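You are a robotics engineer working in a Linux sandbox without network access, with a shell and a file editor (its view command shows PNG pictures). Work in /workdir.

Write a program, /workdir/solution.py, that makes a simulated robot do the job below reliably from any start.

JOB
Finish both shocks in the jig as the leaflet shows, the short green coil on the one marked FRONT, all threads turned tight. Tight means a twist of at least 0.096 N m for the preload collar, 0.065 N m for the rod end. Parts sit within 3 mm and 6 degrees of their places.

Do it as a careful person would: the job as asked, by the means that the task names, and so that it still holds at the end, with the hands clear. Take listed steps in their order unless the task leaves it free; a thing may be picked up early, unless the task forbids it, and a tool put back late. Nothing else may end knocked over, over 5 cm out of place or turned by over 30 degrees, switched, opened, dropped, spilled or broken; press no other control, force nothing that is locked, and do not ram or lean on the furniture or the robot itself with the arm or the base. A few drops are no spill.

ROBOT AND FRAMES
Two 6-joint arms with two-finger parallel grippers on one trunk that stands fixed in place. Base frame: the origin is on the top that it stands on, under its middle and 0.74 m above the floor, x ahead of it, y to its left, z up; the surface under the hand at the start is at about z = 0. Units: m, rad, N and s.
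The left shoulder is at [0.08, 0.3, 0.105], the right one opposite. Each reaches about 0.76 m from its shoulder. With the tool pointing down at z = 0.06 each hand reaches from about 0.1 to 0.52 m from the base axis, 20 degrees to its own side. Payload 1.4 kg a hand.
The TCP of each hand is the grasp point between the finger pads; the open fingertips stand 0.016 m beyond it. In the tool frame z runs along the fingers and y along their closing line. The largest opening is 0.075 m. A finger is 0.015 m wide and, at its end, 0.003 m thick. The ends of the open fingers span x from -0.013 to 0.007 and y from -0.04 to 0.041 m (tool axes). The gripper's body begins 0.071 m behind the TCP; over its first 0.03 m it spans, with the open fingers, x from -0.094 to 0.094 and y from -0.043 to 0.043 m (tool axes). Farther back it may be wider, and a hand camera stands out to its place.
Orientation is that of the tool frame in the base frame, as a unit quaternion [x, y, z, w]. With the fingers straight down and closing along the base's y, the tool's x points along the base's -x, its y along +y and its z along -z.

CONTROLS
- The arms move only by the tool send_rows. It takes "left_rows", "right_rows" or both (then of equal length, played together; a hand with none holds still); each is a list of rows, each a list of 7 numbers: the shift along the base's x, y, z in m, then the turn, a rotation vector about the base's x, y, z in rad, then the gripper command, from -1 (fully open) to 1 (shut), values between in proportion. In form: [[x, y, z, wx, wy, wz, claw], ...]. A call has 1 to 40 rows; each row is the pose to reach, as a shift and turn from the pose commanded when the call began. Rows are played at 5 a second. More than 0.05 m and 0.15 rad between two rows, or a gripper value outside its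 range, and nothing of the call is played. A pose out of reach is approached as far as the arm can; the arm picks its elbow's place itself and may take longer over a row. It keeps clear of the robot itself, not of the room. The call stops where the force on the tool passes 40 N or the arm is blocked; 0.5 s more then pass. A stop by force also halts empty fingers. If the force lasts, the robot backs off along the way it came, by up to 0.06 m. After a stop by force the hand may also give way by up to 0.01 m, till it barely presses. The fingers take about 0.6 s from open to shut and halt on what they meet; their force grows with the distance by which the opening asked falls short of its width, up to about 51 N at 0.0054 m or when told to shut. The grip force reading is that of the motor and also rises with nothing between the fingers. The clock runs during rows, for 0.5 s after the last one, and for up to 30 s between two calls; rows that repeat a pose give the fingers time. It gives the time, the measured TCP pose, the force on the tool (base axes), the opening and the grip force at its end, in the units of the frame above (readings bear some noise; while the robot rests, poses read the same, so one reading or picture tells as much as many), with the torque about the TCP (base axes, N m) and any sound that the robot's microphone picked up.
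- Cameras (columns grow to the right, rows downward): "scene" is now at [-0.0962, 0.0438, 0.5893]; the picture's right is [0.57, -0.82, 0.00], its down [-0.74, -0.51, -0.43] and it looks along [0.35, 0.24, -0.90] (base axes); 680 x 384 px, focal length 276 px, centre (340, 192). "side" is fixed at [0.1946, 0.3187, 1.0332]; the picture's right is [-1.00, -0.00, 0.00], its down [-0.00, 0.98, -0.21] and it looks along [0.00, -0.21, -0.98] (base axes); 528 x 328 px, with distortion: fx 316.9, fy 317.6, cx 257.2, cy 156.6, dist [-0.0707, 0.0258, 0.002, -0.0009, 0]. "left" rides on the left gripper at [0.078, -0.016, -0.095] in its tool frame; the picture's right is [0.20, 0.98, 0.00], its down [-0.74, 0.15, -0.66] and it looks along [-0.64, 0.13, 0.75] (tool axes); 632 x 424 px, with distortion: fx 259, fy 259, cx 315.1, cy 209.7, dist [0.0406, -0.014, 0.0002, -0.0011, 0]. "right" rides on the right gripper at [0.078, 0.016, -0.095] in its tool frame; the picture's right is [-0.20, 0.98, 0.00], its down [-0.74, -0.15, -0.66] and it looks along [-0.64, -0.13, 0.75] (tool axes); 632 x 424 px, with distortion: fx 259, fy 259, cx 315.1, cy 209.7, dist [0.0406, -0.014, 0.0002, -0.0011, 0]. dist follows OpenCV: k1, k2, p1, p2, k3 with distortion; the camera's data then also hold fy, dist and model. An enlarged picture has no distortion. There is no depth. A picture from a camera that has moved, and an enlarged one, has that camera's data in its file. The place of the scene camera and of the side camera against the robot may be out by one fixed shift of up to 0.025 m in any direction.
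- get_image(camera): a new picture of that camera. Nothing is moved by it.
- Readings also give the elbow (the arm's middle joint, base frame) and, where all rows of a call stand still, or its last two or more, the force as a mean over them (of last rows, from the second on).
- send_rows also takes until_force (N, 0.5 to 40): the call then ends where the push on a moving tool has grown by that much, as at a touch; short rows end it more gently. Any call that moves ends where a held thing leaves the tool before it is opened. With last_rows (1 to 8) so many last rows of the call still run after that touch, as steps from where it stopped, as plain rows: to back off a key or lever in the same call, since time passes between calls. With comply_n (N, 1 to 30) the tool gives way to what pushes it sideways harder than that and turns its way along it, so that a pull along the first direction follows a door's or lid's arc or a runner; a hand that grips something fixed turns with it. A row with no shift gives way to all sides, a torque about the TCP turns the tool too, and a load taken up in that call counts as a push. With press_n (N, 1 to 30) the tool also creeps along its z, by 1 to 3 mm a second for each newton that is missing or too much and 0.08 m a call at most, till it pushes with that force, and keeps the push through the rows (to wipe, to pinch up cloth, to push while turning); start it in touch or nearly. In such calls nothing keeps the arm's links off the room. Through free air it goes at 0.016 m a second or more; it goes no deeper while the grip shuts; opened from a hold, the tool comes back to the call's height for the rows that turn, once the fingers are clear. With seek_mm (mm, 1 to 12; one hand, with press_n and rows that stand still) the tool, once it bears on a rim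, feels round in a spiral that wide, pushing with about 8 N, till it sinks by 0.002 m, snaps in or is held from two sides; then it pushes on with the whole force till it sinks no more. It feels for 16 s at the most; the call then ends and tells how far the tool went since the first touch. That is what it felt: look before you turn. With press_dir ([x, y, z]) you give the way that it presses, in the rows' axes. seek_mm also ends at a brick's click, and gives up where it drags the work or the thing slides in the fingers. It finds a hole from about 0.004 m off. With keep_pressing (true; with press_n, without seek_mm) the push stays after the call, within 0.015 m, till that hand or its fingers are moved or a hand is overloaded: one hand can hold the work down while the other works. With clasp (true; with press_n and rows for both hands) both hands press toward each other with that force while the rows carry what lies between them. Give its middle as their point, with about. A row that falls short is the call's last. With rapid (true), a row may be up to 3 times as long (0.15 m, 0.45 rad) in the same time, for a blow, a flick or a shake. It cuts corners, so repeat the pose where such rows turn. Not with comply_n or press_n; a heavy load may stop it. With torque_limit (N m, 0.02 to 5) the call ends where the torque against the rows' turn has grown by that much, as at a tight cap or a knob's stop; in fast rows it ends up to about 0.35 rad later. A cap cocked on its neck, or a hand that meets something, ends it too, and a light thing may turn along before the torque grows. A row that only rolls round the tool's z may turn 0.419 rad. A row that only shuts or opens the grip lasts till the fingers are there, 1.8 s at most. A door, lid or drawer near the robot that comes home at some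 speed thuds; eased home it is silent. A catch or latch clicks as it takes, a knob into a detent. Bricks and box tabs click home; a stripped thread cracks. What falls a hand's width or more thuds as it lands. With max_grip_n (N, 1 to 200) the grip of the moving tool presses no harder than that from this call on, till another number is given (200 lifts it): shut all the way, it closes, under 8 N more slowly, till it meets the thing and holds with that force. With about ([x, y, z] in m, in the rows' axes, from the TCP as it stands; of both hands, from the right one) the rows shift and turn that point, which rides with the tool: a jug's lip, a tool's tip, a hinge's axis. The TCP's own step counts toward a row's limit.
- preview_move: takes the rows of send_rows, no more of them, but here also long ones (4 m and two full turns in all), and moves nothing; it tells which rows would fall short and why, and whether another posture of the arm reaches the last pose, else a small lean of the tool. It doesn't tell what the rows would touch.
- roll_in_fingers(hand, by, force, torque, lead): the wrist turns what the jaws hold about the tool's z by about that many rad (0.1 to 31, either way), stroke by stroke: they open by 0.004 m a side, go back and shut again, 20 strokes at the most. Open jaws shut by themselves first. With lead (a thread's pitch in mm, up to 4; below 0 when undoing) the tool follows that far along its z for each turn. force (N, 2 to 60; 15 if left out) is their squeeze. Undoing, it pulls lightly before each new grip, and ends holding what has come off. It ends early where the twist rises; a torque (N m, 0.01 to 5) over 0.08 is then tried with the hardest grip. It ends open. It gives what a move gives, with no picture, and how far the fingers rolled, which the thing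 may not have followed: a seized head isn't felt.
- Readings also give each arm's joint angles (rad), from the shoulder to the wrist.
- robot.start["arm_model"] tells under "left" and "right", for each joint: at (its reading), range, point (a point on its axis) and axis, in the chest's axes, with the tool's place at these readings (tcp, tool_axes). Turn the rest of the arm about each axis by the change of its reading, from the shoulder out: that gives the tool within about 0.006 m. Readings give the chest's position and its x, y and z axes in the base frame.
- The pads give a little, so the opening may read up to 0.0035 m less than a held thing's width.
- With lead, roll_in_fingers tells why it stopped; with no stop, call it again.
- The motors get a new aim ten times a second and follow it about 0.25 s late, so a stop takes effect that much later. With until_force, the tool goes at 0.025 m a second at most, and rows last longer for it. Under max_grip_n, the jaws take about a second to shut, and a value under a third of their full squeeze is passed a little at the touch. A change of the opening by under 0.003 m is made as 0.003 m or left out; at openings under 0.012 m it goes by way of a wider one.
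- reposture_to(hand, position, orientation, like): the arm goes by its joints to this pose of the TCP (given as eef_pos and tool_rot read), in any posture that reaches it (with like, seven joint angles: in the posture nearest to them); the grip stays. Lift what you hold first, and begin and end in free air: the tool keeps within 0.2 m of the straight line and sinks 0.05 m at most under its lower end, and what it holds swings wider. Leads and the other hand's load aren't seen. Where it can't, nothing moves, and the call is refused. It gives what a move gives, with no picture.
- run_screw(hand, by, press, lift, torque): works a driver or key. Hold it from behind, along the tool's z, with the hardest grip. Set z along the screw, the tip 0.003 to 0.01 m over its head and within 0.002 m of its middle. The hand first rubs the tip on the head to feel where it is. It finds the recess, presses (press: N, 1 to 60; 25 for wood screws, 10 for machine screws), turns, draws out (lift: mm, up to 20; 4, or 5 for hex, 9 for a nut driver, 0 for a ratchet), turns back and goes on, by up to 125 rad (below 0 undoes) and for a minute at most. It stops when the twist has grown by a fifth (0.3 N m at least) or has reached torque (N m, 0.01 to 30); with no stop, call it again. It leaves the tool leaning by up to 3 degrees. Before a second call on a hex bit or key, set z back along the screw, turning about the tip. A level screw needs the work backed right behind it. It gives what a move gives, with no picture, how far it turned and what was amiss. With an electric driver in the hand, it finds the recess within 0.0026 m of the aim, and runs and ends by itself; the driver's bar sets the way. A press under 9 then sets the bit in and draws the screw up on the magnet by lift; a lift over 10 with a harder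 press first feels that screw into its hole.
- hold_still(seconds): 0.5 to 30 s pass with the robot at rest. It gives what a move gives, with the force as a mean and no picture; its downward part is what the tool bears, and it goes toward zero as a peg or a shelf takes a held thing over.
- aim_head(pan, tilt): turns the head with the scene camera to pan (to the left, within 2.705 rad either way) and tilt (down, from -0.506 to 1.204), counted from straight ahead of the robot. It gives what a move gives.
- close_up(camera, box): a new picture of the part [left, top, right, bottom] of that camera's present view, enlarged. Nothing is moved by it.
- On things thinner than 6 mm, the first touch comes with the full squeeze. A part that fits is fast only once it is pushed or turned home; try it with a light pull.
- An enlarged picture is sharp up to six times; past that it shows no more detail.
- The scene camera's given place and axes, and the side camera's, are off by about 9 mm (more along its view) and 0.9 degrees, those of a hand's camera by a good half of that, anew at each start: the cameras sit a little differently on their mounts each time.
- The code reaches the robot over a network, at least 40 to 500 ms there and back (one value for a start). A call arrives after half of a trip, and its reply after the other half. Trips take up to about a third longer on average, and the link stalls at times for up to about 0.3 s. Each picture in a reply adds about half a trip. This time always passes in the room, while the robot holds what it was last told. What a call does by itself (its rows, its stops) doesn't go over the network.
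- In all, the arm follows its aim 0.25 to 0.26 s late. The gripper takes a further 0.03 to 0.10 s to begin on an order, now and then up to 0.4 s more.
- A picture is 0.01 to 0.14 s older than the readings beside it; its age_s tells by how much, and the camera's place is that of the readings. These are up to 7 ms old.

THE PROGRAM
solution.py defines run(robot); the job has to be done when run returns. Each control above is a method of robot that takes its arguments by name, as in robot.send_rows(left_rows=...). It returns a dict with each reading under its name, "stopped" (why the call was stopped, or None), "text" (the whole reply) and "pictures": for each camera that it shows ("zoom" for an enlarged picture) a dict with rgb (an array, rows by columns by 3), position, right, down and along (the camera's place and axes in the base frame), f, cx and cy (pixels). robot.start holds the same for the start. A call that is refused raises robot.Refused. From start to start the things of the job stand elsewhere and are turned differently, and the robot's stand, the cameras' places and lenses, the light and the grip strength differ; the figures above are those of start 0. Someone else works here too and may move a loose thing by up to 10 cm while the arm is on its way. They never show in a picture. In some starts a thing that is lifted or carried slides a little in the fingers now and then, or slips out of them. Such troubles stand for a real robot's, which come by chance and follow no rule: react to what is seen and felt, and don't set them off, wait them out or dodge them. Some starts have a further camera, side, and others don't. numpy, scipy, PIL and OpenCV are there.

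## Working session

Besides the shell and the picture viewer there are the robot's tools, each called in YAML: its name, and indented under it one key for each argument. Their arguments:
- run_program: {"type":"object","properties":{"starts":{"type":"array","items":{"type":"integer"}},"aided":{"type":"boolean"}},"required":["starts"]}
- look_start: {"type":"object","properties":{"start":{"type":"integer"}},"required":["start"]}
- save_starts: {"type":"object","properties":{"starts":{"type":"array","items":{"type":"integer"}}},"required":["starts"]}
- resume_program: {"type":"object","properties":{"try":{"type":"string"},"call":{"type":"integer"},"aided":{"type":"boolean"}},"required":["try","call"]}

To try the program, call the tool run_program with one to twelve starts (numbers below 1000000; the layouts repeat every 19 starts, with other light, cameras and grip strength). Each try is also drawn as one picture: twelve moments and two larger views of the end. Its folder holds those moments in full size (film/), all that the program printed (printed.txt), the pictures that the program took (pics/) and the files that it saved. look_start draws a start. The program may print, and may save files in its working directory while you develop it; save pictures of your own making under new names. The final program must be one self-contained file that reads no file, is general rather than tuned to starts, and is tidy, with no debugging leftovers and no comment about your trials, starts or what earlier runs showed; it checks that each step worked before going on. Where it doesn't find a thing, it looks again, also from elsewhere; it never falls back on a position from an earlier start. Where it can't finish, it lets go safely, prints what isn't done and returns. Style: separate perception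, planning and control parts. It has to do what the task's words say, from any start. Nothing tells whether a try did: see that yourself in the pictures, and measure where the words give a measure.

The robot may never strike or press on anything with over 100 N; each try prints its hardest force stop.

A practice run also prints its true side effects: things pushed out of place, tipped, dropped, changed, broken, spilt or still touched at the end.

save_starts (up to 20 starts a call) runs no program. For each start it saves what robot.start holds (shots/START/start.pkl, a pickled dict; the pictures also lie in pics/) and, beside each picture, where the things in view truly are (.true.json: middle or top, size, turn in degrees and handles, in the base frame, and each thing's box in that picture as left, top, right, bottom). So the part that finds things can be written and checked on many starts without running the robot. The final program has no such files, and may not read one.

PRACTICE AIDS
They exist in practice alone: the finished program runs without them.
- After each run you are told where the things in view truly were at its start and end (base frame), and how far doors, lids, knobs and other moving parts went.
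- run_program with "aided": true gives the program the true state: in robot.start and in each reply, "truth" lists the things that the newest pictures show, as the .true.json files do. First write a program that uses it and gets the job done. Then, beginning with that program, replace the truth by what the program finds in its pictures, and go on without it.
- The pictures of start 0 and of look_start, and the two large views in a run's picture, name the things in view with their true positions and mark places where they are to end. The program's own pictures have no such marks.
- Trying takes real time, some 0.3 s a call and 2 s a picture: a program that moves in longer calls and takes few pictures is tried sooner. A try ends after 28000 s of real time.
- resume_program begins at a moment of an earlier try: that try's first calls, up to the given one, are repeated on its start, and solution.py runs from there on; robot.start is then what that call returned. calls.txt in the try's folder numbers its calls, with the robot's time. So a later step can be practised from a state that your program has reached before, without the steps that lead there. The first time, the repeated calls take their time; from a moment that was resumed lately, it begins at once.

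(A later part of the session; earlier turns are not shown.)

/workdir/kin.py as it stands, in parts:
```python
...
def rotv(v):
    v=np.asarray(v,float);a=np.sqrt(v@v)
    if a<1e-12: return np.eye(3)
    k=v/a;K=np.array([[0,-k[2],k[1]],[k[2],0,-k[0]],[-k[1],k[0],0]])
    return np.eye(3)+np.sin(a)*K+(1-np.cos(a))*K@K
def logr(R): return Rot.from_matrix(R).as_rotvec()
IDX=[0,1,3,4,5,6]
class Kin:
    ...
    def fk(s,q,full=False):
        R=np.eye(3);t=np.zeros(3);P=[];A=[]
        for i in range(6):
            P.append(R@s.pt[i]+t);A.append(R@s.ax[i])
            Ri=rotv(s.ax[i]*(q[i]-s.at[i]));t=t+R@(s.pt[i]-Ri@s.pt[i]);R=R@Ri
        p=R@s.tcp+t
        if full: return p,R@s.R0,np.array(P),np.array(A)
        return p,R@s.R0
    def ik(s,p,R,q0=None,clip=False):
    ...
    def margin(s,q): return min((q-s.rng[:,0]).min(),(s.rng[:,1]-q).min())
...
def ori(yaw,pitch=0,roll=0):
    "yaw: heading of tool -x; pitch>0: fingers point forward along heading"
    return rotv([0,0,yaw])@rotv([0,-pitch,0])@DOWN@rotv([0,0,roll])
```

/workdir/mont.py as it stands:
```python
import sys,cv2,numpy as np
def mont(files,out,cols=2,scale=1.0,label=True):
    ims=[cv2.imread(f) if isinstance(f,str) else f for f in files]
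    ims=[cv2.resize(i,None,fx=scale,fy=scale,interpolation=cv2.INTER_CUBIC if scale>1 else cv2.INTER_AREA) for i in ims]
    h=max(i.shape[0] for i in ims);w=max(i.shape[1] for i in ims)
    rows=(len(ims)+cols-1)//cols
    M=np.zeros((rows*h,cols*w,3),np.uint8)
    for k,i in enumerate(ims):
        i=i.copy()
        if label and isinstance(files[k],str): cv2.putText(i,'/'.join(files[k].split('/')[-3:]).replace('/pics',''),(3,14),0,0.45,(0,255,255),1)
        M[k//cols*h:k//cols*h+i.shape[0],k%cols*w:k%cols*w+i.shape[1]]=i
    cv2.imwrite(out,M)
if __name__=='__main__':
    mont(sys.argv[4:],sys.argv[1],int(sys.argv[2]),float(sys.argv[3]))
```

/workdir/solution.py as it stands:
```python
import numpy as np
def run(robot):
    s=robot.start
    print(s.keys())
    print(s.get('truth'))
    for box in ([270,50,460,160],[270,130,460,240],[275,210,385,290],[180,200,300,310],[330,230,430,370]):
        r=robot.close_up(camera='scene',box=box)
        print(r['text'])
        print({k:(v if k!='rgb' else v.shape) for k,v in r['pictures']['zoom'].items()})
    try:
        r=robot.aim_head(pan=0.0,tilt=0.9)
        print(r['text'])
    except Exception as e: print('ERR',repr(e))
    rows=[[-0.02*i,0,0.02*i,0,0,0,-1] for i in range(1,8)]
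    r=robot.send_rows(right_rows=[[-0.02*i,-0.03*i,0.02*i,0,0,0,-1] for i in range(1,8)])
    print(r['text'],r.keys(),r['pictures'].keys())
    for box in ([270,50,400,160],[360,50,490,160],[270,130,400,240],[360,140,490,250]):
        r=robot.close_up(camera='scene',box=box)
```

View /workdir/v/a.jpg

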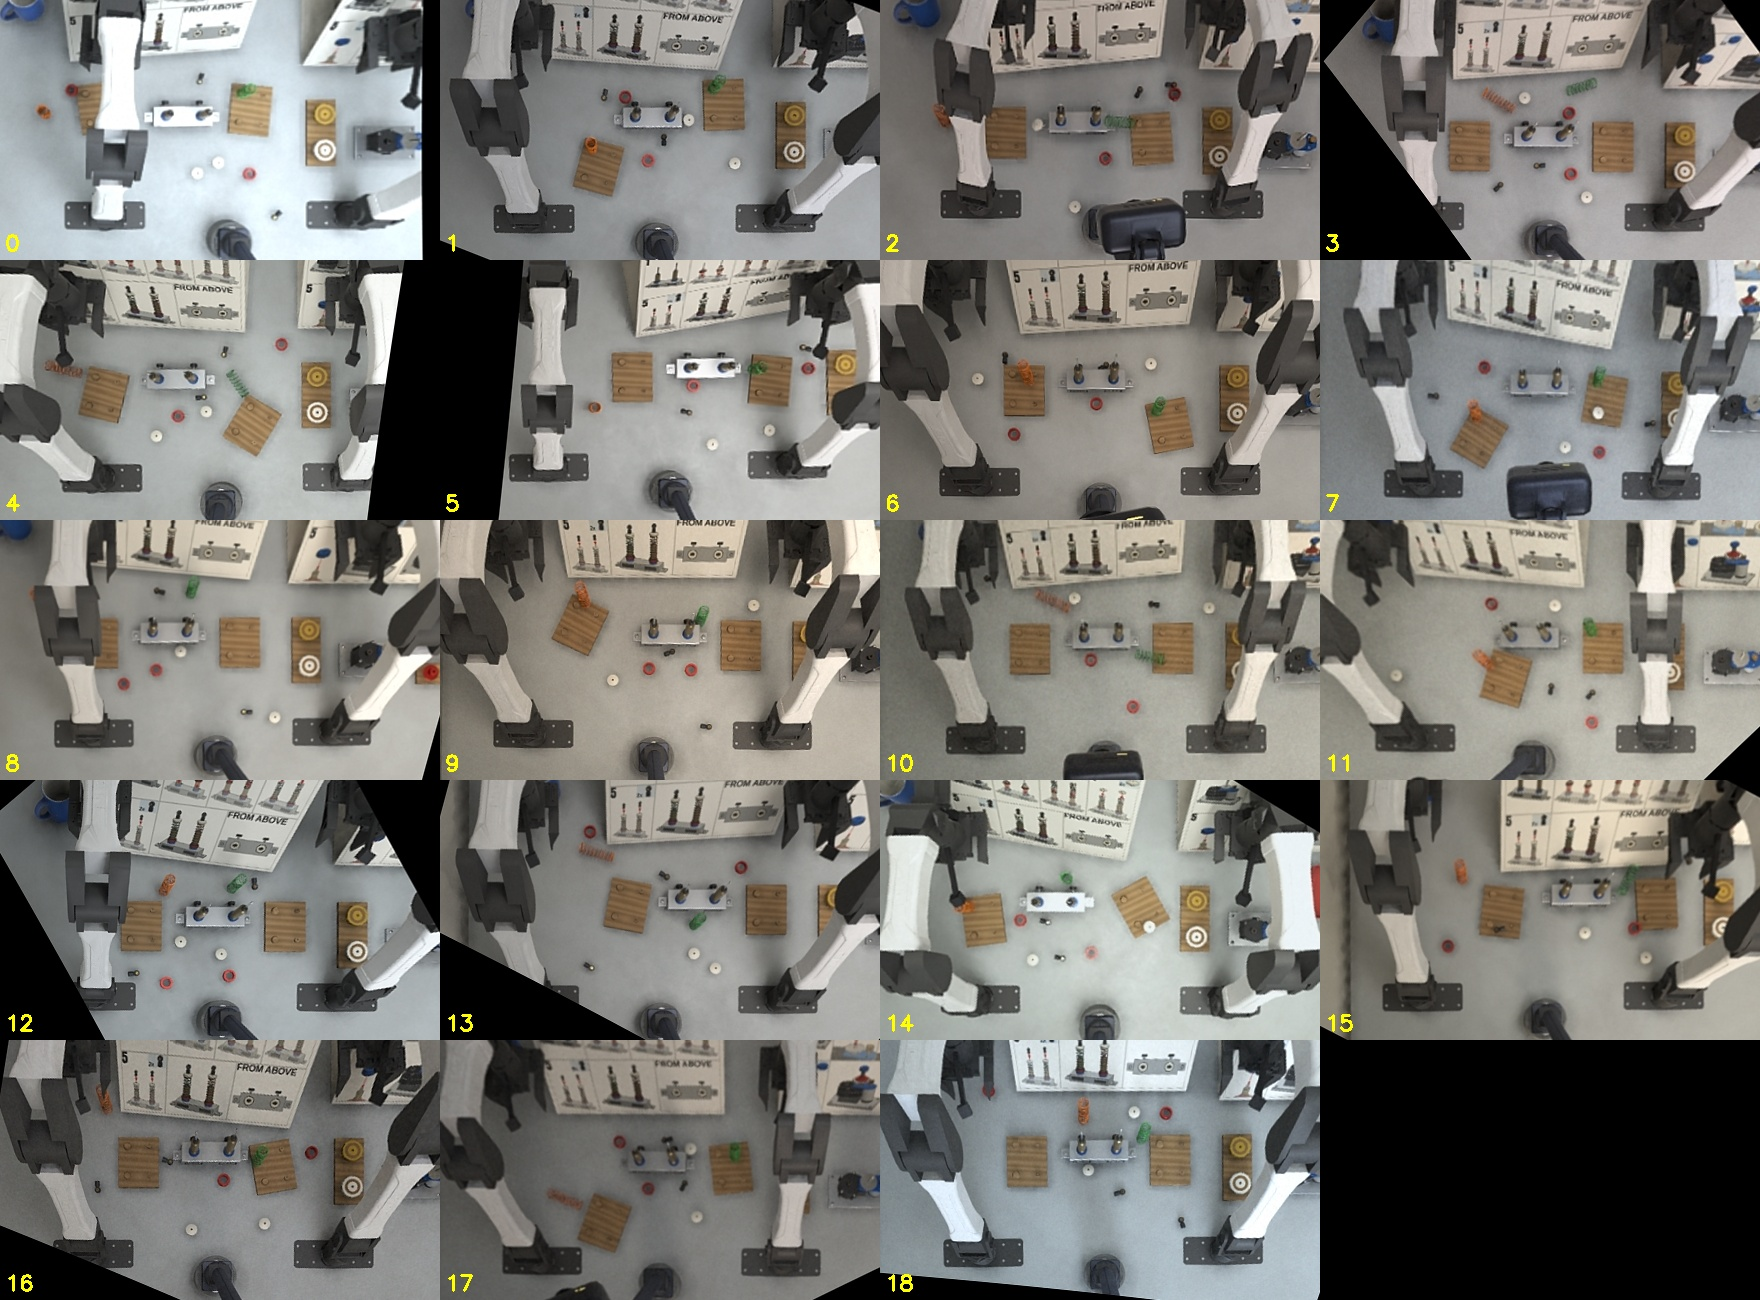

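```bash
cd /workdir; cat > dev0.py <<'E'
import pickle,time,os
np.set_printoptions(precision=4,suppress=True,linewidth=170)
class Dev:
    def __init__(s,robot):
        s.rb=robot;s.r=robot.start;s.log=[]
        s.K={h:Kin(robot.start['arm_model'][h],np.array([0,0,0.105])) for h in('left','right')}
        s.g={'left':-1,'right':-1};s.n=0
    def pose(s,h): return np.array(s.r[h+'_eef_pos']),Rot.from_quat(s.r[h+'_tool_rot']).as_matrix()
    def q(s,h): return np.array(s.r[h+'_joint angles'])[IDX]
    def call(s,name,tag='',**k):
        r=getattr(s.rb,name)(**k);s.n+=1
        if 'left_eef_pos' in r:s.r=r
        s.log.append(dict(n=s.n,name=name,tag=tag,args=k,r=r,state={a:b for a,b in s.r.items() if a!='pictures'}))
        if r.get('stopped') or 'out of reach' in r['text']: print(s.n,name,tag,r['stopped'],[l for l in r['text'].split('\n') if 'reach' in l])
        return r
    def rows(s,h,rows,**k): return s.call('send_rows',**{h+'_rows':[[float(x) for x in r] for r in rows]},**k)
    def goto(s,h,p,R,step=0.035,it=1,joint=False):
        for _ in range(it):
            p0,R0=s.pose(h);d=np.array(p)-p0;w=logr(R@R0.T)
            n=int(max(np.linalg.norm(d)/step,np.linalg.norm(w)/0.13))+1
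            s.rows(h,[[*(d*i/n),*(w*i/n),s.g[h]] for i in range(1,n+1)])
    def save(s): pickle.dump(s.log,open('log.pkl','wb'))
def proj(c,P):
    v=np.asarray(P)-c['position'];z=v@c['along']
    return np.array([v@c['right']/z*c['f']+c['cx'],v@c['down']/z*c['f']+c['cy']])
E
cat > e1.py <<'E'
def run(robot):
    print(os.getcwd(),os.listdir('.'))
    D=Dev(robot);sc=robot.start['pictures']['scene']
    t0=time.time()
    D.goto('right',[0.25,-0.42,0.2],ori(-0.5,0.4))
    D.goto('left',[0.3,0.28,0.2],ori(0,0.4))
    p=np.array([0.38,0.08,0.3]);v=p-sc['position'];v/=np.linalg.norm(v)
    z=np.array([v[1],-v[0],0]);z/=np.linalg.norm(z)
    R=np.c_[np.cross(v,z),v,z]
    for roll,g in ((0,-1),(np.pi/2,-1),(np.pi/2,1),(-np.pi/2,-1)):
        RR=R@rotv([0,0,roll]);D.g['left']=g
        print(D.K['left'].ik(p,RR))
        D.goto('left',p,RR,it=2)
        u=proj(sc,p-0.06*z)
        D.call('close_up',camera='scene',box=[int(u[0]-80),int(u[1]-62),int(u[0]+80),int(u[1]+62)])
    D.g['left']=-1
    print('t',time.time()-t0)
    # look at the jig
    J=np.array([0.31,0.01,0.08])
    for p,R in (([0.27,0.1,0.2],ori(-0.9,0.5)),([0.23,0.03,0.14],ori(0,0.2)),([0.21,0.01,0.07],ori(0,0.5)),([0.22,0.1,0.08],ori(-0.7,0.5))):
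        print(D.K['left'].ik(np.array(p),R))
        D.goto('left',p,R,it=2)
        r=D.call('get_image',camera='left');c=r['pictures']['left']
        u=proj(c,J)
        D.call('close_up',camera='left',box=[int(u[0]-150),max(0,int(u[1]-130)),int(u[0]+150),int(u[1]+130)])
    print(r['text'],r.keys())
    print('t',time.time()-t0)
    # step response
    D.goto('left',[0.22,0.08,0.14],ori(-0.7,0),it=1)
    for ax in range(3):
        for sg in (1,-1):
            out=[]
            p0,R0=D.pose('left')
            for i in range(8):
                d=np.zeros(3);d[ax]=sg*0.001
                D.rows('left',[[*d,0,0,0,-1]])
                out.append((D.pose('left')[0]-p0)*1000)
            print(ax,sg,np.round(np.array(out).T,1).tolist(),D.r['left_ft_force'])
    print('t',time.time()-t0)
    D.save()
E
cat kin.py dev0.py e1.py > solution.py
```

```text
(no output)
```

run_program:
  starts: [18]

```text
start 18: the program ran to its end; ended at 72 s after 79 calls; force stops 0; side effects: none; picture: runs/004_start18/film.png
truly, at the start (base frame, m): short green coil middle [0.339, -0.098, 0.034], turned -150.0 degrees; spring cup middle [0.403, -0.079, 0.006], turned 77.0 degrees; long orange coil middle [0.389, 0.047, 0.042], turned -144.0 degrees; spring cup middle [0.261, 0.036, 0.006], turned 136.0 degrees; preload collar middle [0.401, -0.159, 0.005], turned 178.0 degrees; rod end middle [0.13, -0.196, 0.006], turned 103.0 degrees; preload collar middle [0.463, 0.282, 0.005], turned 43.0 degrees; rod end middle [0.205, -0.042, 0.006], turned 17.0 degrees; stripped gear middle [0.309, -0.335, 0.02], turned -90.0 degrees; gear board middle [0.265, -0.335, 0.011], turned -90.0 degrees; peg board middle [0.285, 0.188, 0.01], turned -90.0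 degrees; peg board middle [0.285, -0.168, 0.01], turned -90.0 degrees; new gear middle [0.221, -0.335, 0.02], turned -90.0 degrees; mug middle [0.57, 0.4, 0.048], turned 130.0 degrees; leaflet middle [0.529, -0.5, 0.133], turned -90.0 degrees; leaflet middle [0.554, 0.001, 0.133], turned -90.0 degrees
truly, at the end (base frame, m): short green coil middle [0.339, -0.098, 0.034], turned -150.0 degrees; spring cup middle [0.403, -0.079, 0.006], turned 77.0 degrees; long orange coil middle [0.389, 0.047, 0.042], turned -144.0 degrees; spring cup middle [0.261, 0.036, 0.006], turned 136.0 degrees; preload collar middle [0.401, -0.159, 0.005], turned 178.0 degrees; rod end middle [0.13, -0.196, 0.006], turned 103.0 degrees; preload collar middle [0.463, 0.282, 0.005], turned 43.0 degrees; rod end middle [0.205, -0.042, 0.006], turned 17.0 degrees; peg board middle [0.285, 0.188, 0.01], turned -90.0 degrees; new gear middle [0.221, -0.335, 0.02], turned -90.0 degrees; stripped gear middle [0.309, -0.335, 0.02], turned -90.0 degrees; gear board middle [0.265, -0.335, 0.011], turned -90.0 degrees; peg board middle [0.285, -0.168, 0.01], turned -90.0 degrees; leaflet middle [0.529, -0.5, 0.133], turned -90.0 degrees; scrap tray middle [0.332, -0.67, 0.012], turned -90.0 degrees; leaflet middle [0.554, 0.001, 0.133], turned -90.0 degrees
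/workdir/runs/004_start18 ['.link', 'solution.py', 'printed.txt', 'pics']
(array([ 0.3996, -0.4462,  2.2735, -0.2565,  1.2069,  0.4781]), np.float64(8.618365740722476e-09))
(array([ 0.6565, -0.5036,  2.3778, -0.3034,  1.4638, -1.0927]), np.float64(4.096703661866743e-08))
(array([ 0.6565, -0.5036,  2.3778, -0.3034,  1.4638, -1.0927]), np.float64(4.096703661866743e-08))
(array([ 0.3264, -0.3739,  2.4706, -0.526 ,  1.1337,  2.0489]), np.float64(7.734745520990746e-07))
12 send_rows  None ['left hand out of reach, approached as far as the arm can: row 9 (row 9: joint 6 at its end (1 is at the shoulder); short by 0.001 m and 0.175 rad)']
13 send_rows  None ['left hand out of reach, approached as far as the arm can: row 1 (row 1: joint 6 at its end (1 is at the shoulder); short by 0.0 m and 0.122 rad)']
t 9.994327306747437
(array([ 0.7379, -0.1854,  1.7248,  1.1077,  1.4935, -0.1425]), np.float64(2.6395032964276835e-08))
(array([0.9824, 0.1707, 1.5609, 1.298 , 1.7369, 0.9731]), np.float64(5.584297453130045e-09))
(array([1.2114, 0.1148, 1.9267, 0.9102, 2.0363, 1.1663]), np.float64(4.357879388899428e-09))
(array([ 0.9328, -0.3377,  2.315 ,  0.6757,  1.6817,  0.2052]), np.float64(5.697899977487749e-08))
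taken dict_keys(['stopped', 'text', 'taken', 'pictures'])
t 19.93873429298401
0 1 [[1.6, 3.3, 4.2, 5.4, 6.3, 7.3, 8.3, 9.3], [-1.1, -2.1, -2.7, -1.5, -1.5, -1.6, -1.2, -1.3], [0.7, 0.4, 1.2, 1.1, 0.9, 0.9, 0.9, 0.9]] [-1.7, 1.1, -1.1]
0 -1 [[-0.1, -0.1, -0.1, -0.5, -1.5, -1.8, -2.4, -3.7], [-0.1, -0.1, -0.1, -0.4, -0.2, -0.4, -1.2, -1.4], [0.1, 0.1, 0.1, 0.1, 0.3, 0.3, 0.2, 0.1]] [1.8, -1.6, 1.5]
1 1 [[0.0, -0.2, 0.0, -0.5, -1.6, -2.4, -2.1, -2.1], [0.0, 0.6, 1.6, 2.4, 4.6, 5.4, 6.6, 7.8], [-0.1, -0.5, 0.2, -0.4, -0.8, -1.1, -1.1, -1.3]] [0.9, -1.9, 0.9]
1 -1 [[-0.4, -0.6, -0.9, -1.0, -0.4, -0.8, -0.8, -0.7], [-0.3, -0.4, -0.9, -1.0, -1.6, -2.5, -2.5, -4.2], [0.0, 0.1, 0.0, 0.1, 0.7, 0.9, 0.9, 1.2]] [-1.5, 2.6, -0.7]
2 1 [[0.0, 0.5, 0.9, 0.8, 1.3, 0.9, 1.0, 1.0], [-0.5, -1.0, -1.8, -2.7, -3.1, -2.6, -3.2, -3.1], [1.1, 2.1, 3.8, 3.9, 5.0, 5.4, 7.1, 7.7]] [-1.4, 1.7, -0.6]
2 -1 [[0.0, 0.2, 0.4, 0.3, -0.1, 0.2, 0.5, 0.0], [-0.1, 0.0, -0.2, 0.6, 0.2, 0.1, -0.2, 0.1], [0.0, -0.1, -0.2, -1.9, -2.0, -4.3, -5.1, -6.5]] [1.0, -0.8, 0.6]
t 39.75604224205017
```

```bash
cd /workdir; ls runs/004_start18/pics/*.png | xargs -n1 basename | tr '\n' ' '; Z=$(ls runs/004_start18/pics/*zoom*.png); python3 mont.py v/a.jpg 2 1.5 $(echo "$Z" | head -4);  python3 mont.py v/b.jpg 2 1.3 $(echo "$Z" | tail -4)
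```

```text
000_left.png 000_right.png 000_scene.png 000_side.png 006_zoom.png 010_zoom.png 013_zoom.png 017_zoom.png 021_left.png 022_zoom.png 025_left.png 026_zoom.png 030_left.png 031_zoom.png 034_left.png 035_zoom.png 
```

View /workdir/v/a.jpg

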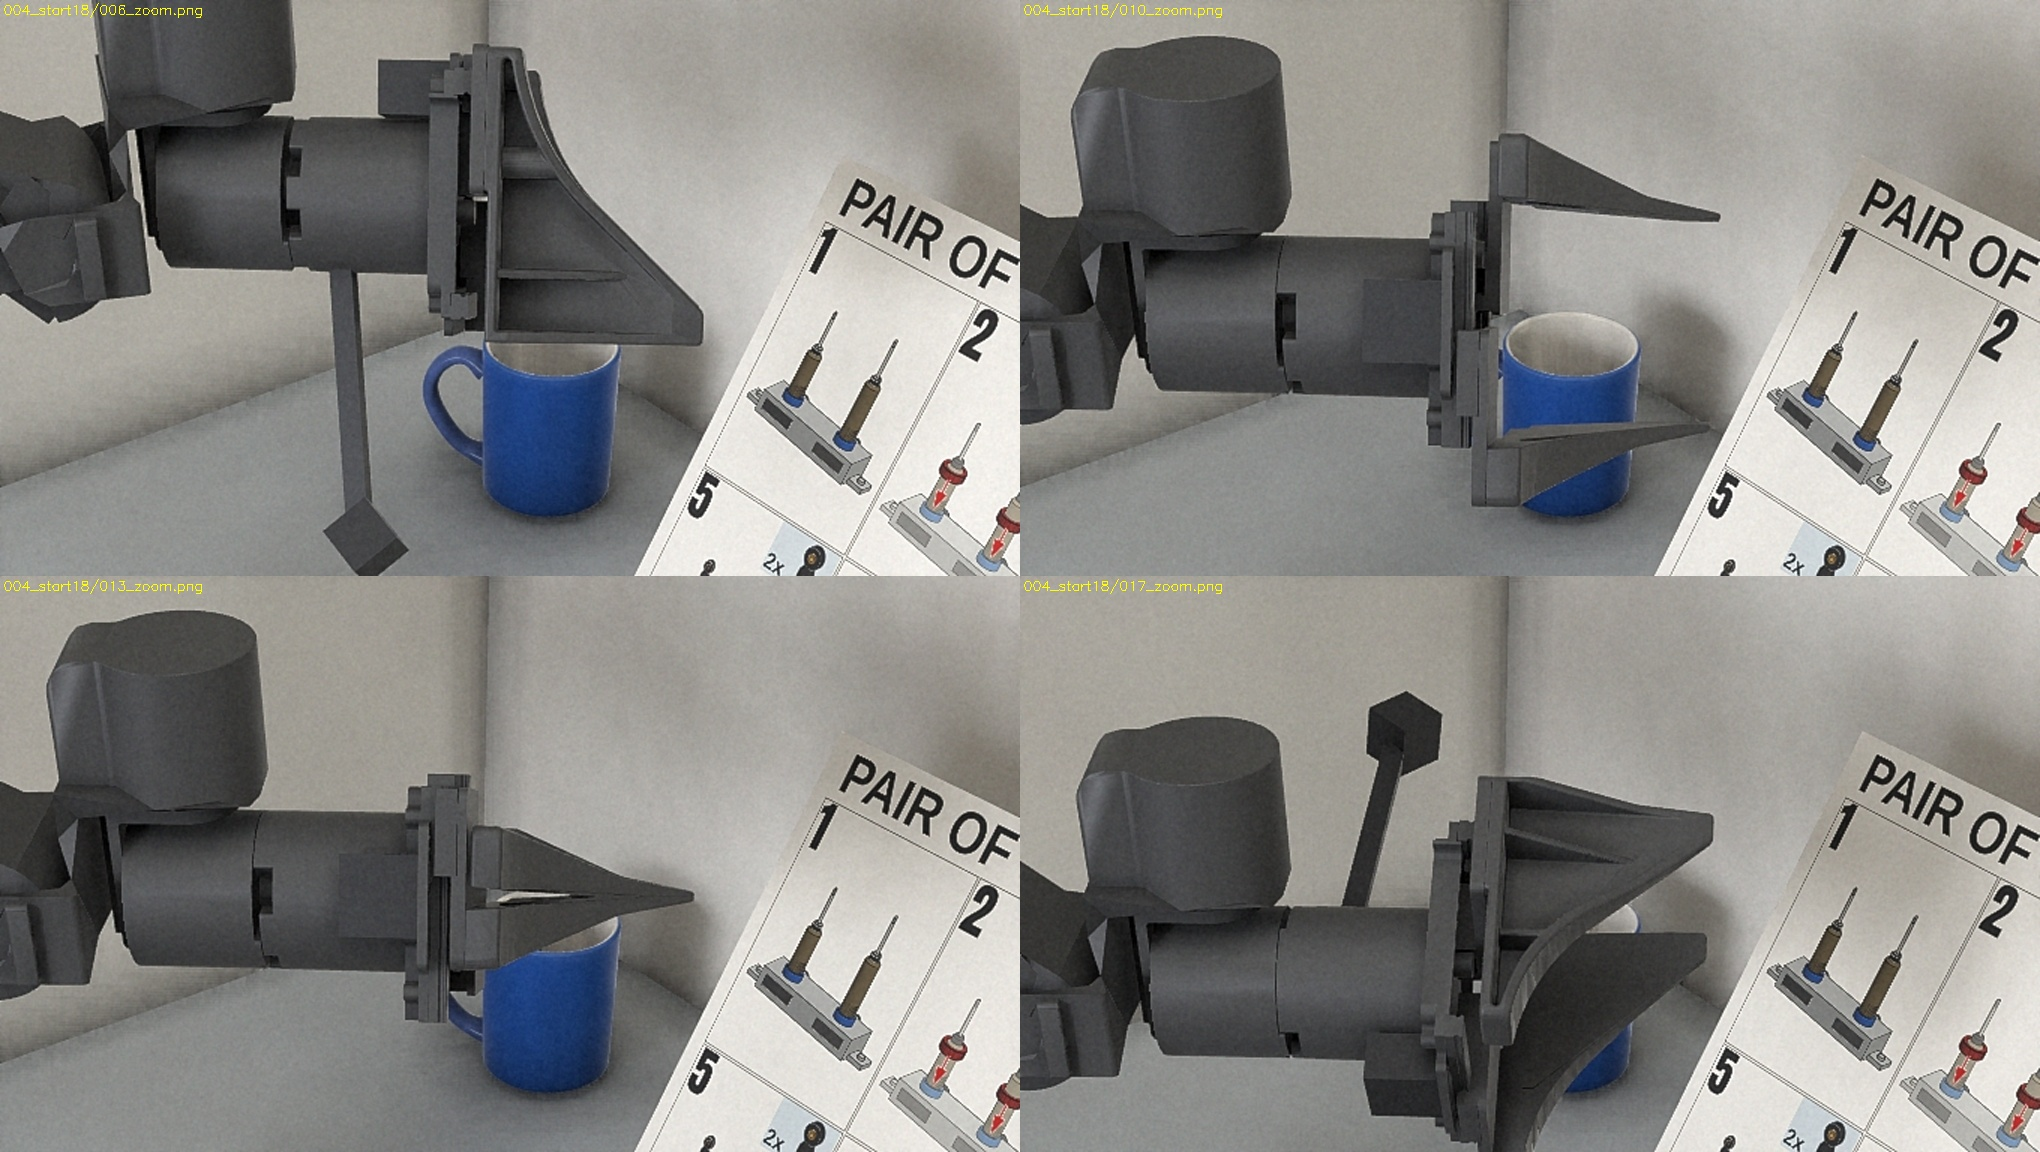

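View /workdir/v/b.jpg

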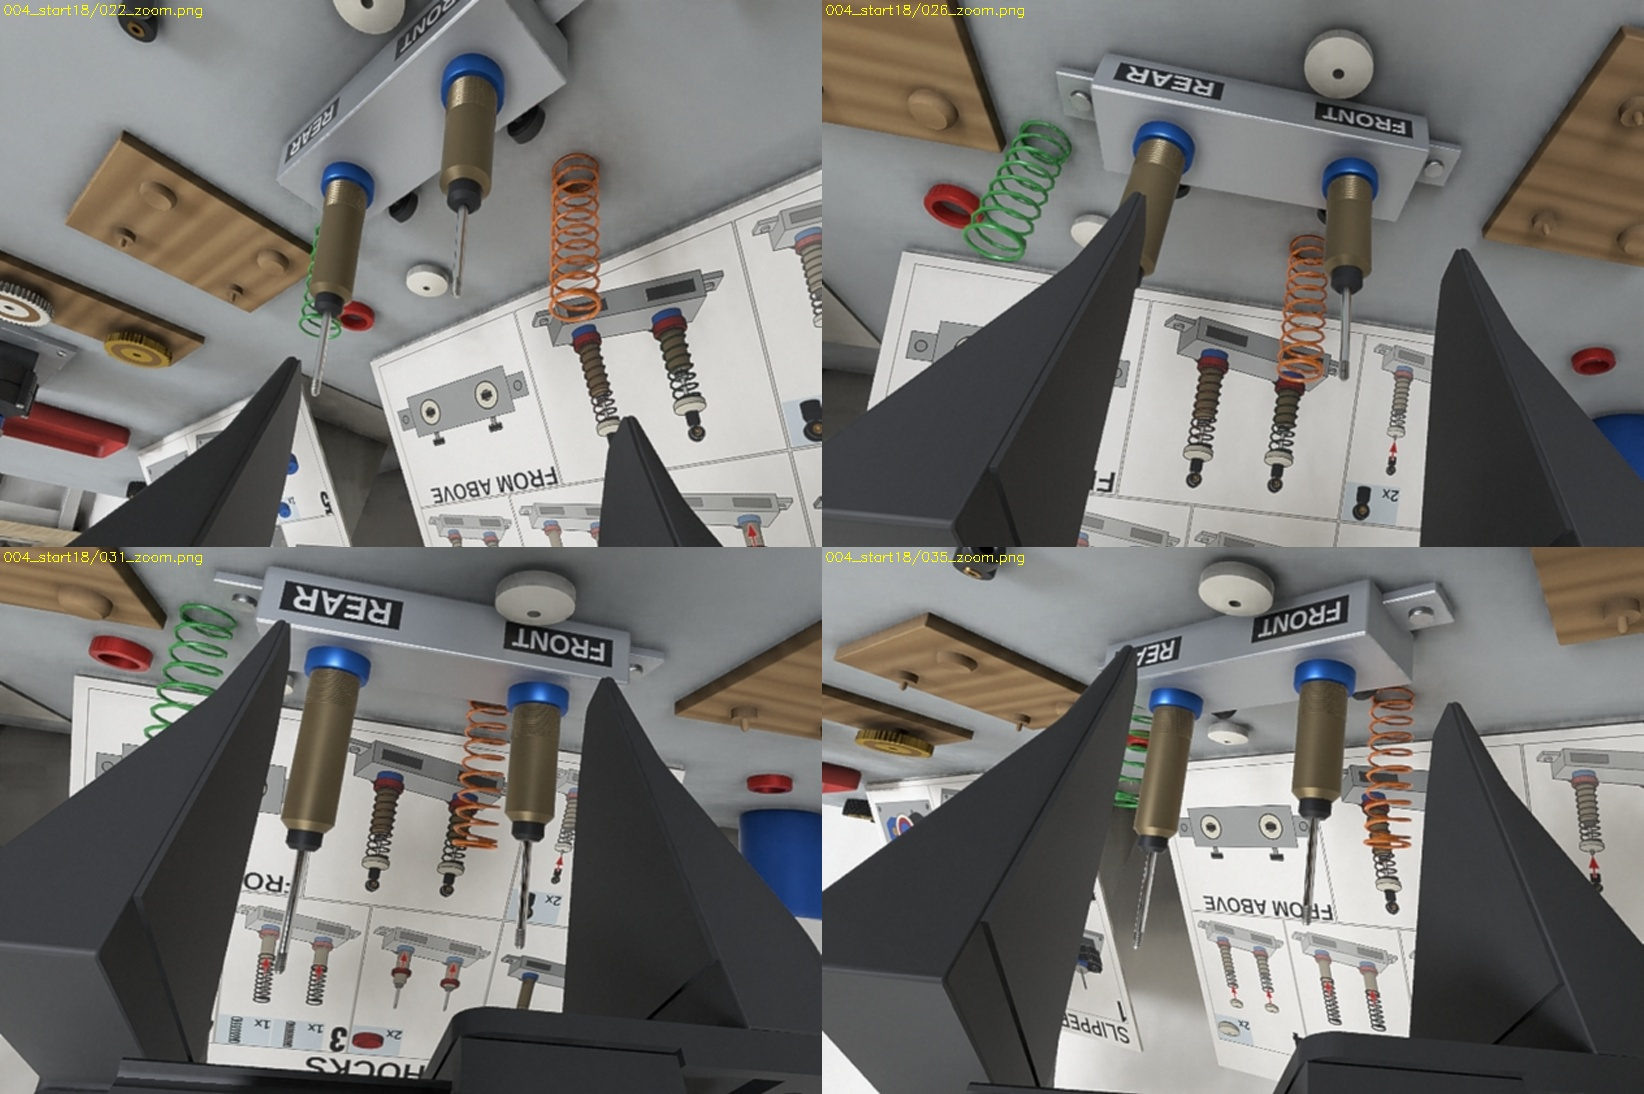

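```bash
cd /workdir
cat > col.py <<'E'
def hand_balls(gap):
    B=[]
    for s in(-1,1):
        for z,x0,t in((0.013,-0.004,0.002),(0.005,-0.011,0.003),(-0.005,-0.02,0.004),(-0.018,-0.032,0.006),(-0.033,-0.045,0.009),(-0.048,-0.06,0.012),(-0.06,-0.088,0.013)):
            for x in np.linspace(x0,0.007-t,int((0.007-x0)/(1.5*t))+1): B.append((x,s*(gap/2+t),z,t))
    for x in(-0.08,-0.055,-0.03,-0.009):
        for y in(-0.033,-0.011,0.011,0.033):B.append((x,y,-0.083,0.013))
    for z in(-0.11,-0.14,-0.175):B.append((-0.044,0,z,0.036))
    for x in(0.0,0.02,0.04,0.06,0.075):B.append((x,0,-0.126,0.016))
    B.append((0.094,0,-0.115,0.03))
    return np.array(B)
HB=hand_balls(0.075)
def arm_balls(K,q):
    p,R,P,A=K.fk(q,True)
    B=[np.c_[p+HB[:,:3]@R.T,HB[:,3]]]
    for a,b,r in((P[1],P[2],0.05),(P[2],P[3],0.06),(P[3],P[4],0.05)):
        B.append(np.c_[np.linspace(a,b,5),np.full(5,r)])
    return np.vstack(B)
def sd_box(P,c,R,h):
    d=np.abs((P-c)@R)-h
    return np.linalg.norm(np.maximum(d,0),axis=1)+np.minimum(d.max(1),0)
def truth_boxes(T):
    out=[];J=None
    for t in T:
        c=np.array(t['centre']);R=rotv([0,0,np.radians(t['yaw'])]);h=np.array(t['size'])/2
        if t['name']=='leaflet':
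            out.append((c+R@[0,-0.03,0],R@rotv([-0.47,0,0]),np.array([0.21,0.004,0.149])))
        elif t['tilt']>10: out.append((c,np.eye(3),np.array([h.max(),h.max(),t['foot_top_z'][1]-c[2]])))
        else: out.append((c,R,h))
    out.append((np.array([-0.03,0,0.3]),np.eye(3),np.array([0.08,0.055,0.3])))
    return out
def jig_boxes(J):
    return [(np.array([J[0],J[1],0.013]),np.eye(3),np.array([0.022,0.09,0.013]))]+[(np.array([J[0],J[1]+s*0.04,0.075]),np.eye(3),np.array([0.01,0.01,0.075])) for s in(-1,1)]
def clear(K,q,boxes):
    B=arm_balls(K,q);d=B[:,2].copy()
    for b in boxes:d=np.minimum(d,sd_box(B[:,:3],*b))
    return (d-B[:,3]).min()
def path_clear(K,q0,q1,boxes): return min(clear(K,q,boxes) for q in np.linspace(q0,q1,int(np.abs(q1-q0).max()/0.05)+2)[1:])
def gojoint(D,h,q1):
    K=D.K[h];q0=D.q(h);p0,R0=K.fk(q0)
    n=2
    while 1:
        F=[K.fk(q) for q in np.linspace(q0,q1,n+1)]
        if all(np.linalg.norm(a[0]-b[0])<0.04 and np.linalg.norm(logr(a[1]@b[1].T))<0.14 for a,b in zip(F,F[1:])):break
        n+=1
    D.rows(h,[[*(p-p0),*logr(R@R0.T),D.g[h]] for p,R in F[1:]+F[-1:]])
JIGS={}
def jig_guess(T):
    l=min((t for t in T if t['name']=='leaflet'),key=lambda t:t['centre'][1])['centre']
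    return np.array([0.31 if l[0]>0.5 else 0.26,l[1]+0.51,0])
def camtool(h):
    s=1 if h=='left' else -1
    return np.array([0.078,-0.016*s,-0.095]),Rot.from_matrix(np.array([[0.2*s,0.98,0],[-0.74,0.15*s,-0.66],[-0.64,0.13*s,0.75]]).T).as_matrix()
def camdict(h,p,R):
    c,C=camtool(h);C=R@C
    return dict(position=p+R@c,right=C[:,0],down=C[:,1],along=C[:,2],f=259,cx=315.1,cy=209.7)
E
cat > e2.py <<'E'
def run(robot):
    D=Dev(robot);sc=robot.start['pictures']['scene'];T=robot.start['truth'];J=jig_guess(T)
    D.log.append(dict(n=0,name='start',tag='',r=robot.start,state=robot.start,J=J))
    boxes=truth_boxes(T)+jig_boxes(J);t0=time.time()
    rng=np.random.default_rng(1)
    park={'left':np.array([-0.1,-0.5,1.9,1.2,1.57,0]),'right':np.array([-0.1,-0.5,1.9,1.2,1.57,0])}
    for h in park: gojoint(D,h,park[h])
    for y in(-0.04,0.04):
        for z in(0.03,0.11):
            u=proj(sc,J+[0,y,z]);D.call('close_up',tag='scenejig',camera='scene',box=[int(u[0]-57),int(u[1]-32),int(u[0]+57),int(u[1]+32)])
    pts=J+np.array([[x,y,0.0] for x in(-0.022,0.022) for y in(-0.08,0.08)]+[[0,y,0.14] for y in(-0.04,0.04)])
    for h in park:
        K=D.K[h]
        for g in(-1,0,0.6,1,-1):
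            D.rows(h,[[0,0,0,0,0,0,g]]*2)
            D.call('close_up',tag='fingers',camera=h,box=[190,120,450,294])
        n=0
        while n<22:
            p=J+rng.uniform([-0.15,-0.15,0.08],[0.03,0.15,0.24]);s=1 if h=='left' else -1
            R=ori(-s*rng.uniform(-0.9,1.9),rng.uniform(-0.3,0.7))@rotv([rng.uniform(-0.4,0.4),0,0])
            c=camdict(h,p,R);u=proj(c,pts).T
            if u[:,0].min()<60 or u[:,0].max()>570 or u[:,1].min()<25 or u[:4,1].max()>170 or u[:,1].max()>240:continue
            q,e=K.ik(p,R)
            if e>1e-4 or K.margin(q)<0.04 or clear(K,q,boxes)<0.025 or path_clear(K,D.q(h),q,boxes)<0.02:continue
            gojoint(D,h,q);n+=1
            lo=np.maximum(u.min(0)-35,0).astype(int);hi=np.minimum(u.max(0)+35,[632,424]).astype(int)
            D.call('close_up',tag='jig',camera=h,box=[int(x) for x in(*lo,*hi)])
        gojoint(D,h,park[h])
    print('t',time.time()-t0)
    D.save()
E
cat kin.py dev0.py col.py e2.py > solution.py
```

```text
(no output)
```

run_program:
  starts: [1,3,8]
  aided: true

```text
start 1: the program ran to its end; ended at 127 s after 116 calls; force stops 0; side effects: none; picture: runs/005_start1/film.png
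truly, at the start (base frame, m): short green coil middle [0.377, -0.14, 0.042], turned -88.0 degrees; spring cup middle [0.195, -0.195, 0.006], turned 68.0 degrees; long orange coil middle [0.23, 0.157, 0.05], turned -105.0 degrees; spring cup middle [0.301, -0.079, 0.013], turned -127.0 degrees; preload collar middle [0.359, 0.075, 0.005], turned 161.0 degrees; rod end middle [0.254, -0.021, 0.006], turned 89.0 degrees; preload collar middle [0.203, 0.018, 0.005], turned -18.0 degrees; rod end middle [0.364, 0.125, 0.006], turned -104.0 degrees; stripped gear middle [0.309, -0.335, 0.02], turned -90.0 degrees; gear board middle [0.265, -0.335, 0.011], turned -90.0 degrees; peg board middle [0.34, -0.168, 0.01], turned -88.0 degrees; new gear middle [0.221, -0.335, 0.02], turned -90.0 degrees; mug middle [0.57, 0.4, 0.048], turned 130.0 degrees; leaflet middle [0.529, -0.5, 0.133], turned -90.0 degrees; leaflet middle [0.536, 0.049, 0.133], turned -94.0 degrees; peg board middle [0.187, 0.14, 0.01], turned -105.0 degrees
truly, at the end (base frame, m): short green coil middle [0.377, -0.14, 0.042], turned -88.0 degrees; spring cup middle [0.195, -0.195, 0.006], turned 68.0 degrees; long orange coil middle [0.23, 0.157, 0.05], turned -105.0 degrees; spring cup middle [0.301, -0.079, 0.013], turned -127.0 degrees; preload collar middle [0.359, 0.075, 0.005], turned 161.0 degrees; rod end middle [0.254, -0.021, 0.006], turned 89.0 degrees; preload collar middle [0.203, 0.018, 0.005], turned -18.0 degrees; rod end middle [0.364, 0.125, 0.006], turned -104.0 degrees; stripped gear middle [0.309, -0.335, 0.02], turned -90.0 degrees; new gear middle [0.221, -0.335, 0.02], turned -90.0 degrees; gear board middle [0.265, -0.335, 0.011], turned -90.0 degrees; peg board middle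 [0.34, -0.168, 0.01], turned -88.0 degrees; peg board middle [0.187, 0.14, 0.01], turned -105.0 degrees; leaflet middle [0.529, -0.5, 0.133], turned -90.0 degrees; mug middle [0.57, 0.4, 0.048], turned 130.0 degrees; leaflet middle [0.536, 0.049, 0.133], turned -94.0 degrees
t 83.83333730697632

start 3: the program ran to its end; ended at 137 s after 116 calls; force stops 0; side effects: none; picture: runs/005_start3/film.png
truly, at the start (base frame, m): short green coil middle [0.381, -0.086, 0.013], turned -162.0 degrees; spring cup middle [0.355, 0.053, 0.006], turned 141.0 degrees; long orange coil middle [0.346, 0.117, 0.013], turned 149.0 degrees; spring cup middle [0.108, -0.102, 0.006], turned -45.0 degrees; preload collar middle [0.167, -0.064, 0.005], turned -82.0 degrees; rod end middle [0.187, 0.015, 0.006], turned -177.0 degrees; preload collar middle [0.319, -0.058, 0.005], turned 124.0 degrees; rod end middle [0.134, 0.116, 0.006], turned 46.0 degrees; mug middle [0.52, 0.4, 0.048], turned 130.0 degrees; stripped gear middle [0.259, -0.335, 0.02], turned -90.0 degrees; peg board middle [0.235, -0.168, 0.01], turned -90.0 degrees; peg board middle [0.235, 0.188, 0.01], turned -90.0 degrees; gear board middle [0.215, -0.335, 0.011], turned -90.0 degrees; new gear middle [0.171, -0.335, 0.02], turned -90.0 degrees; leaflet middle [0.514, 0.028, 0.133], turned -86.0 degrees; leaflet middle [0.479, -0.5, 0.133], turned -90.0 degrees
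truly, at the end (base frame, m): short green coil middle [0.381, -0.086, 0.013], turned -162.0 degrees; spring cup middle [0.355, 0.053, 0.006], turned 141.0 degrees; long orange coil middle [0.346, 0.117, 0.013], turned 149.0 degrees; spring cup middle [0.108, -0.102, 0.006], turned -45.0 degrees; preload collar middle [0.167, -0.064, 0.005], turned -82.0 degrees; rod end middle [0.187, 0.015, 0.006], turned -177.0 degrees; preload collar middle [0.319, -0.058, 0.005], turned 124.0 degrees; rod end middle [0.134, 0.116, 0.006], turned 46.0 degrees; stripped gear middle [0.259, -0.335, 0.02], turned -90.0 degrees; gear board middle [0.215, -0.335, 0.011], turned -90.0 degrees; new gear middle [0.171, -0.335, 0.02], turned -90.0 degrees; peg board middle [0.235, 0.188, 0.01], turned -90.0 degrees; peg board middle [0.235, -0.168, 0.01], turned -90.0 degrees; leaflet middle [0.479, -0.5, 0.133], turned -90.0 degrees; mug middle [0.52, 0.4, 0.048], turned 130.0 degrees; leaflet middle [0.514, 0.028, 0.133], turned -86.0 degrees
t 86.24386835098267

start 8: the program ran to its end; ended at 112 s after 116 calls; force stops 0; side effects: none; picture: runs/005_start8/film.png
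truly, at the start (base frame, m): short green coil middle [0.409, 0.054, 0.034], turned -83.0 degrees; spring cup middle [0.097, -0.153, 0.006], turned -165.0 degrees; long orange coil middle [0.378, 0.425, 0.042], turned 145.0 degrees; spring cup middle [0.262, 0.082, 0.006], turned 157.0 degrees; preload collar middle [0.217, 0.143, 0.005], turned -93.0 degrees; rod end middle [0.111, -0.083, 0.006], turned 177.0 degrees; preload collar middle [0.183, 0.224, 0.005], turned -173.0 degrees; rod end middle [0.413, 0.133, 0.006], turned 160.0 degrees; stripped gear middle [0.309, -0.235, 0.02], turned -90.0 degrees; peg board middle [0.285, 0.288, 0.01], turned -90.0 degrees; leaflet middle [0.529, -0.4, 0.133], turned -90.0 degrees; gear board middle [0.265, -0.235, 0.011], turned -90.0 degrees; new gear middle [0.221, -0.235, 0.02], turned -90.0 degrees; leaflet middle [0.558, 0.107, 0.133], turned -95.0 degrees; mug middle [0.57, 0.5, 0.048], turned 130.0 degrees; peg board middle [0.285, -0.068, 0.01], turned -90.0 degrees
truly, at the end (base frame, m): short green coil middle [0.409, 0.054, 0.034], turned -83.0 degrees; spring cup middle [0.097, -0.153, 0.006], turned -165.0 degrees; long orange coil middle [0.378, 0.425, 0.042], turned 145.0 degrees; spring cup middle [0.262, 0.082, 0.006], turned 157.0 degrees; preload collar middle [0.217, 0.143, 0.005], turned -93.0 degrees; rod end middle [0.111, -0.083, 0.006], turned 177.0 degrees; preload collar middle [0.183, 0.224, 0.005], turned -173.0 degrees; rod end middle [0.413, 0.133, 0.006], turned 160.0 degrees; stripped gear middle [0.309, -0.235, 0.02], turned -90.0 degrees; new gear middle [0.221, -0.235, 0.02], turned -90.0 degrees; peg board middle [0.285, 0.288, 0.01], turned -90.0 degrees; gear board middle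 [0.265, -0.235, 0.011], turned -90.0 degrees; leaflet middle [0.529, -0.4, 0.133], turned -90.0 degrees; peg board middle [0.285, -0.068, 0.01], turned -90.0 degrees; scrap tray middle [0.332, -0.57, 0.012], turned -90.0 degrees; clutch board middle [0.205, -0.605, 0.011], turned -90.0 degrees
t 77.83598113059998
```

```bash
cd /workdir; ls -l --time-style=full-iso runs/005*/solution.py runs/005*/log.pkl; df -h . | tail -1; Z=($(ls runs/005_start3/pics/*zoom*.png)); python3 mont.py v/a.jpg 3 1 ${Z[@]:0:12}
```

```text
-rw-r--r-- 1 agent agent 49616883 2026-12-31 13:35:00.502158078 +0000 runs/005_start1/log.pkl
-rw-r--r-- 1 agent agent     7703 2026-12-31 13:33:35.343900030 +0000 runs/005_start1/solution.py
-rw-r--r-- 1 agent agent 49618819 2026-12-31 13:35:02.970158168 +0000 runs/005_start3/log.pkl
-rw-r--r-- 1 agent agent     7703 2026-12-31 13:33:35.681672640 +0000 runs/005_start3/solution.py
-rw-r--r-- 1 agent agent 49616489 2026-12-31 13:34:54.622157863 +0000 runs/005_start8/log.pkl
-rw-r--r-- 1 agent agent     7703 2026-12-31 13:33:35.158154081 +0000 runs/005_start8/solution.py
/dev/vda        252G  1.7G   80G   3% /
```

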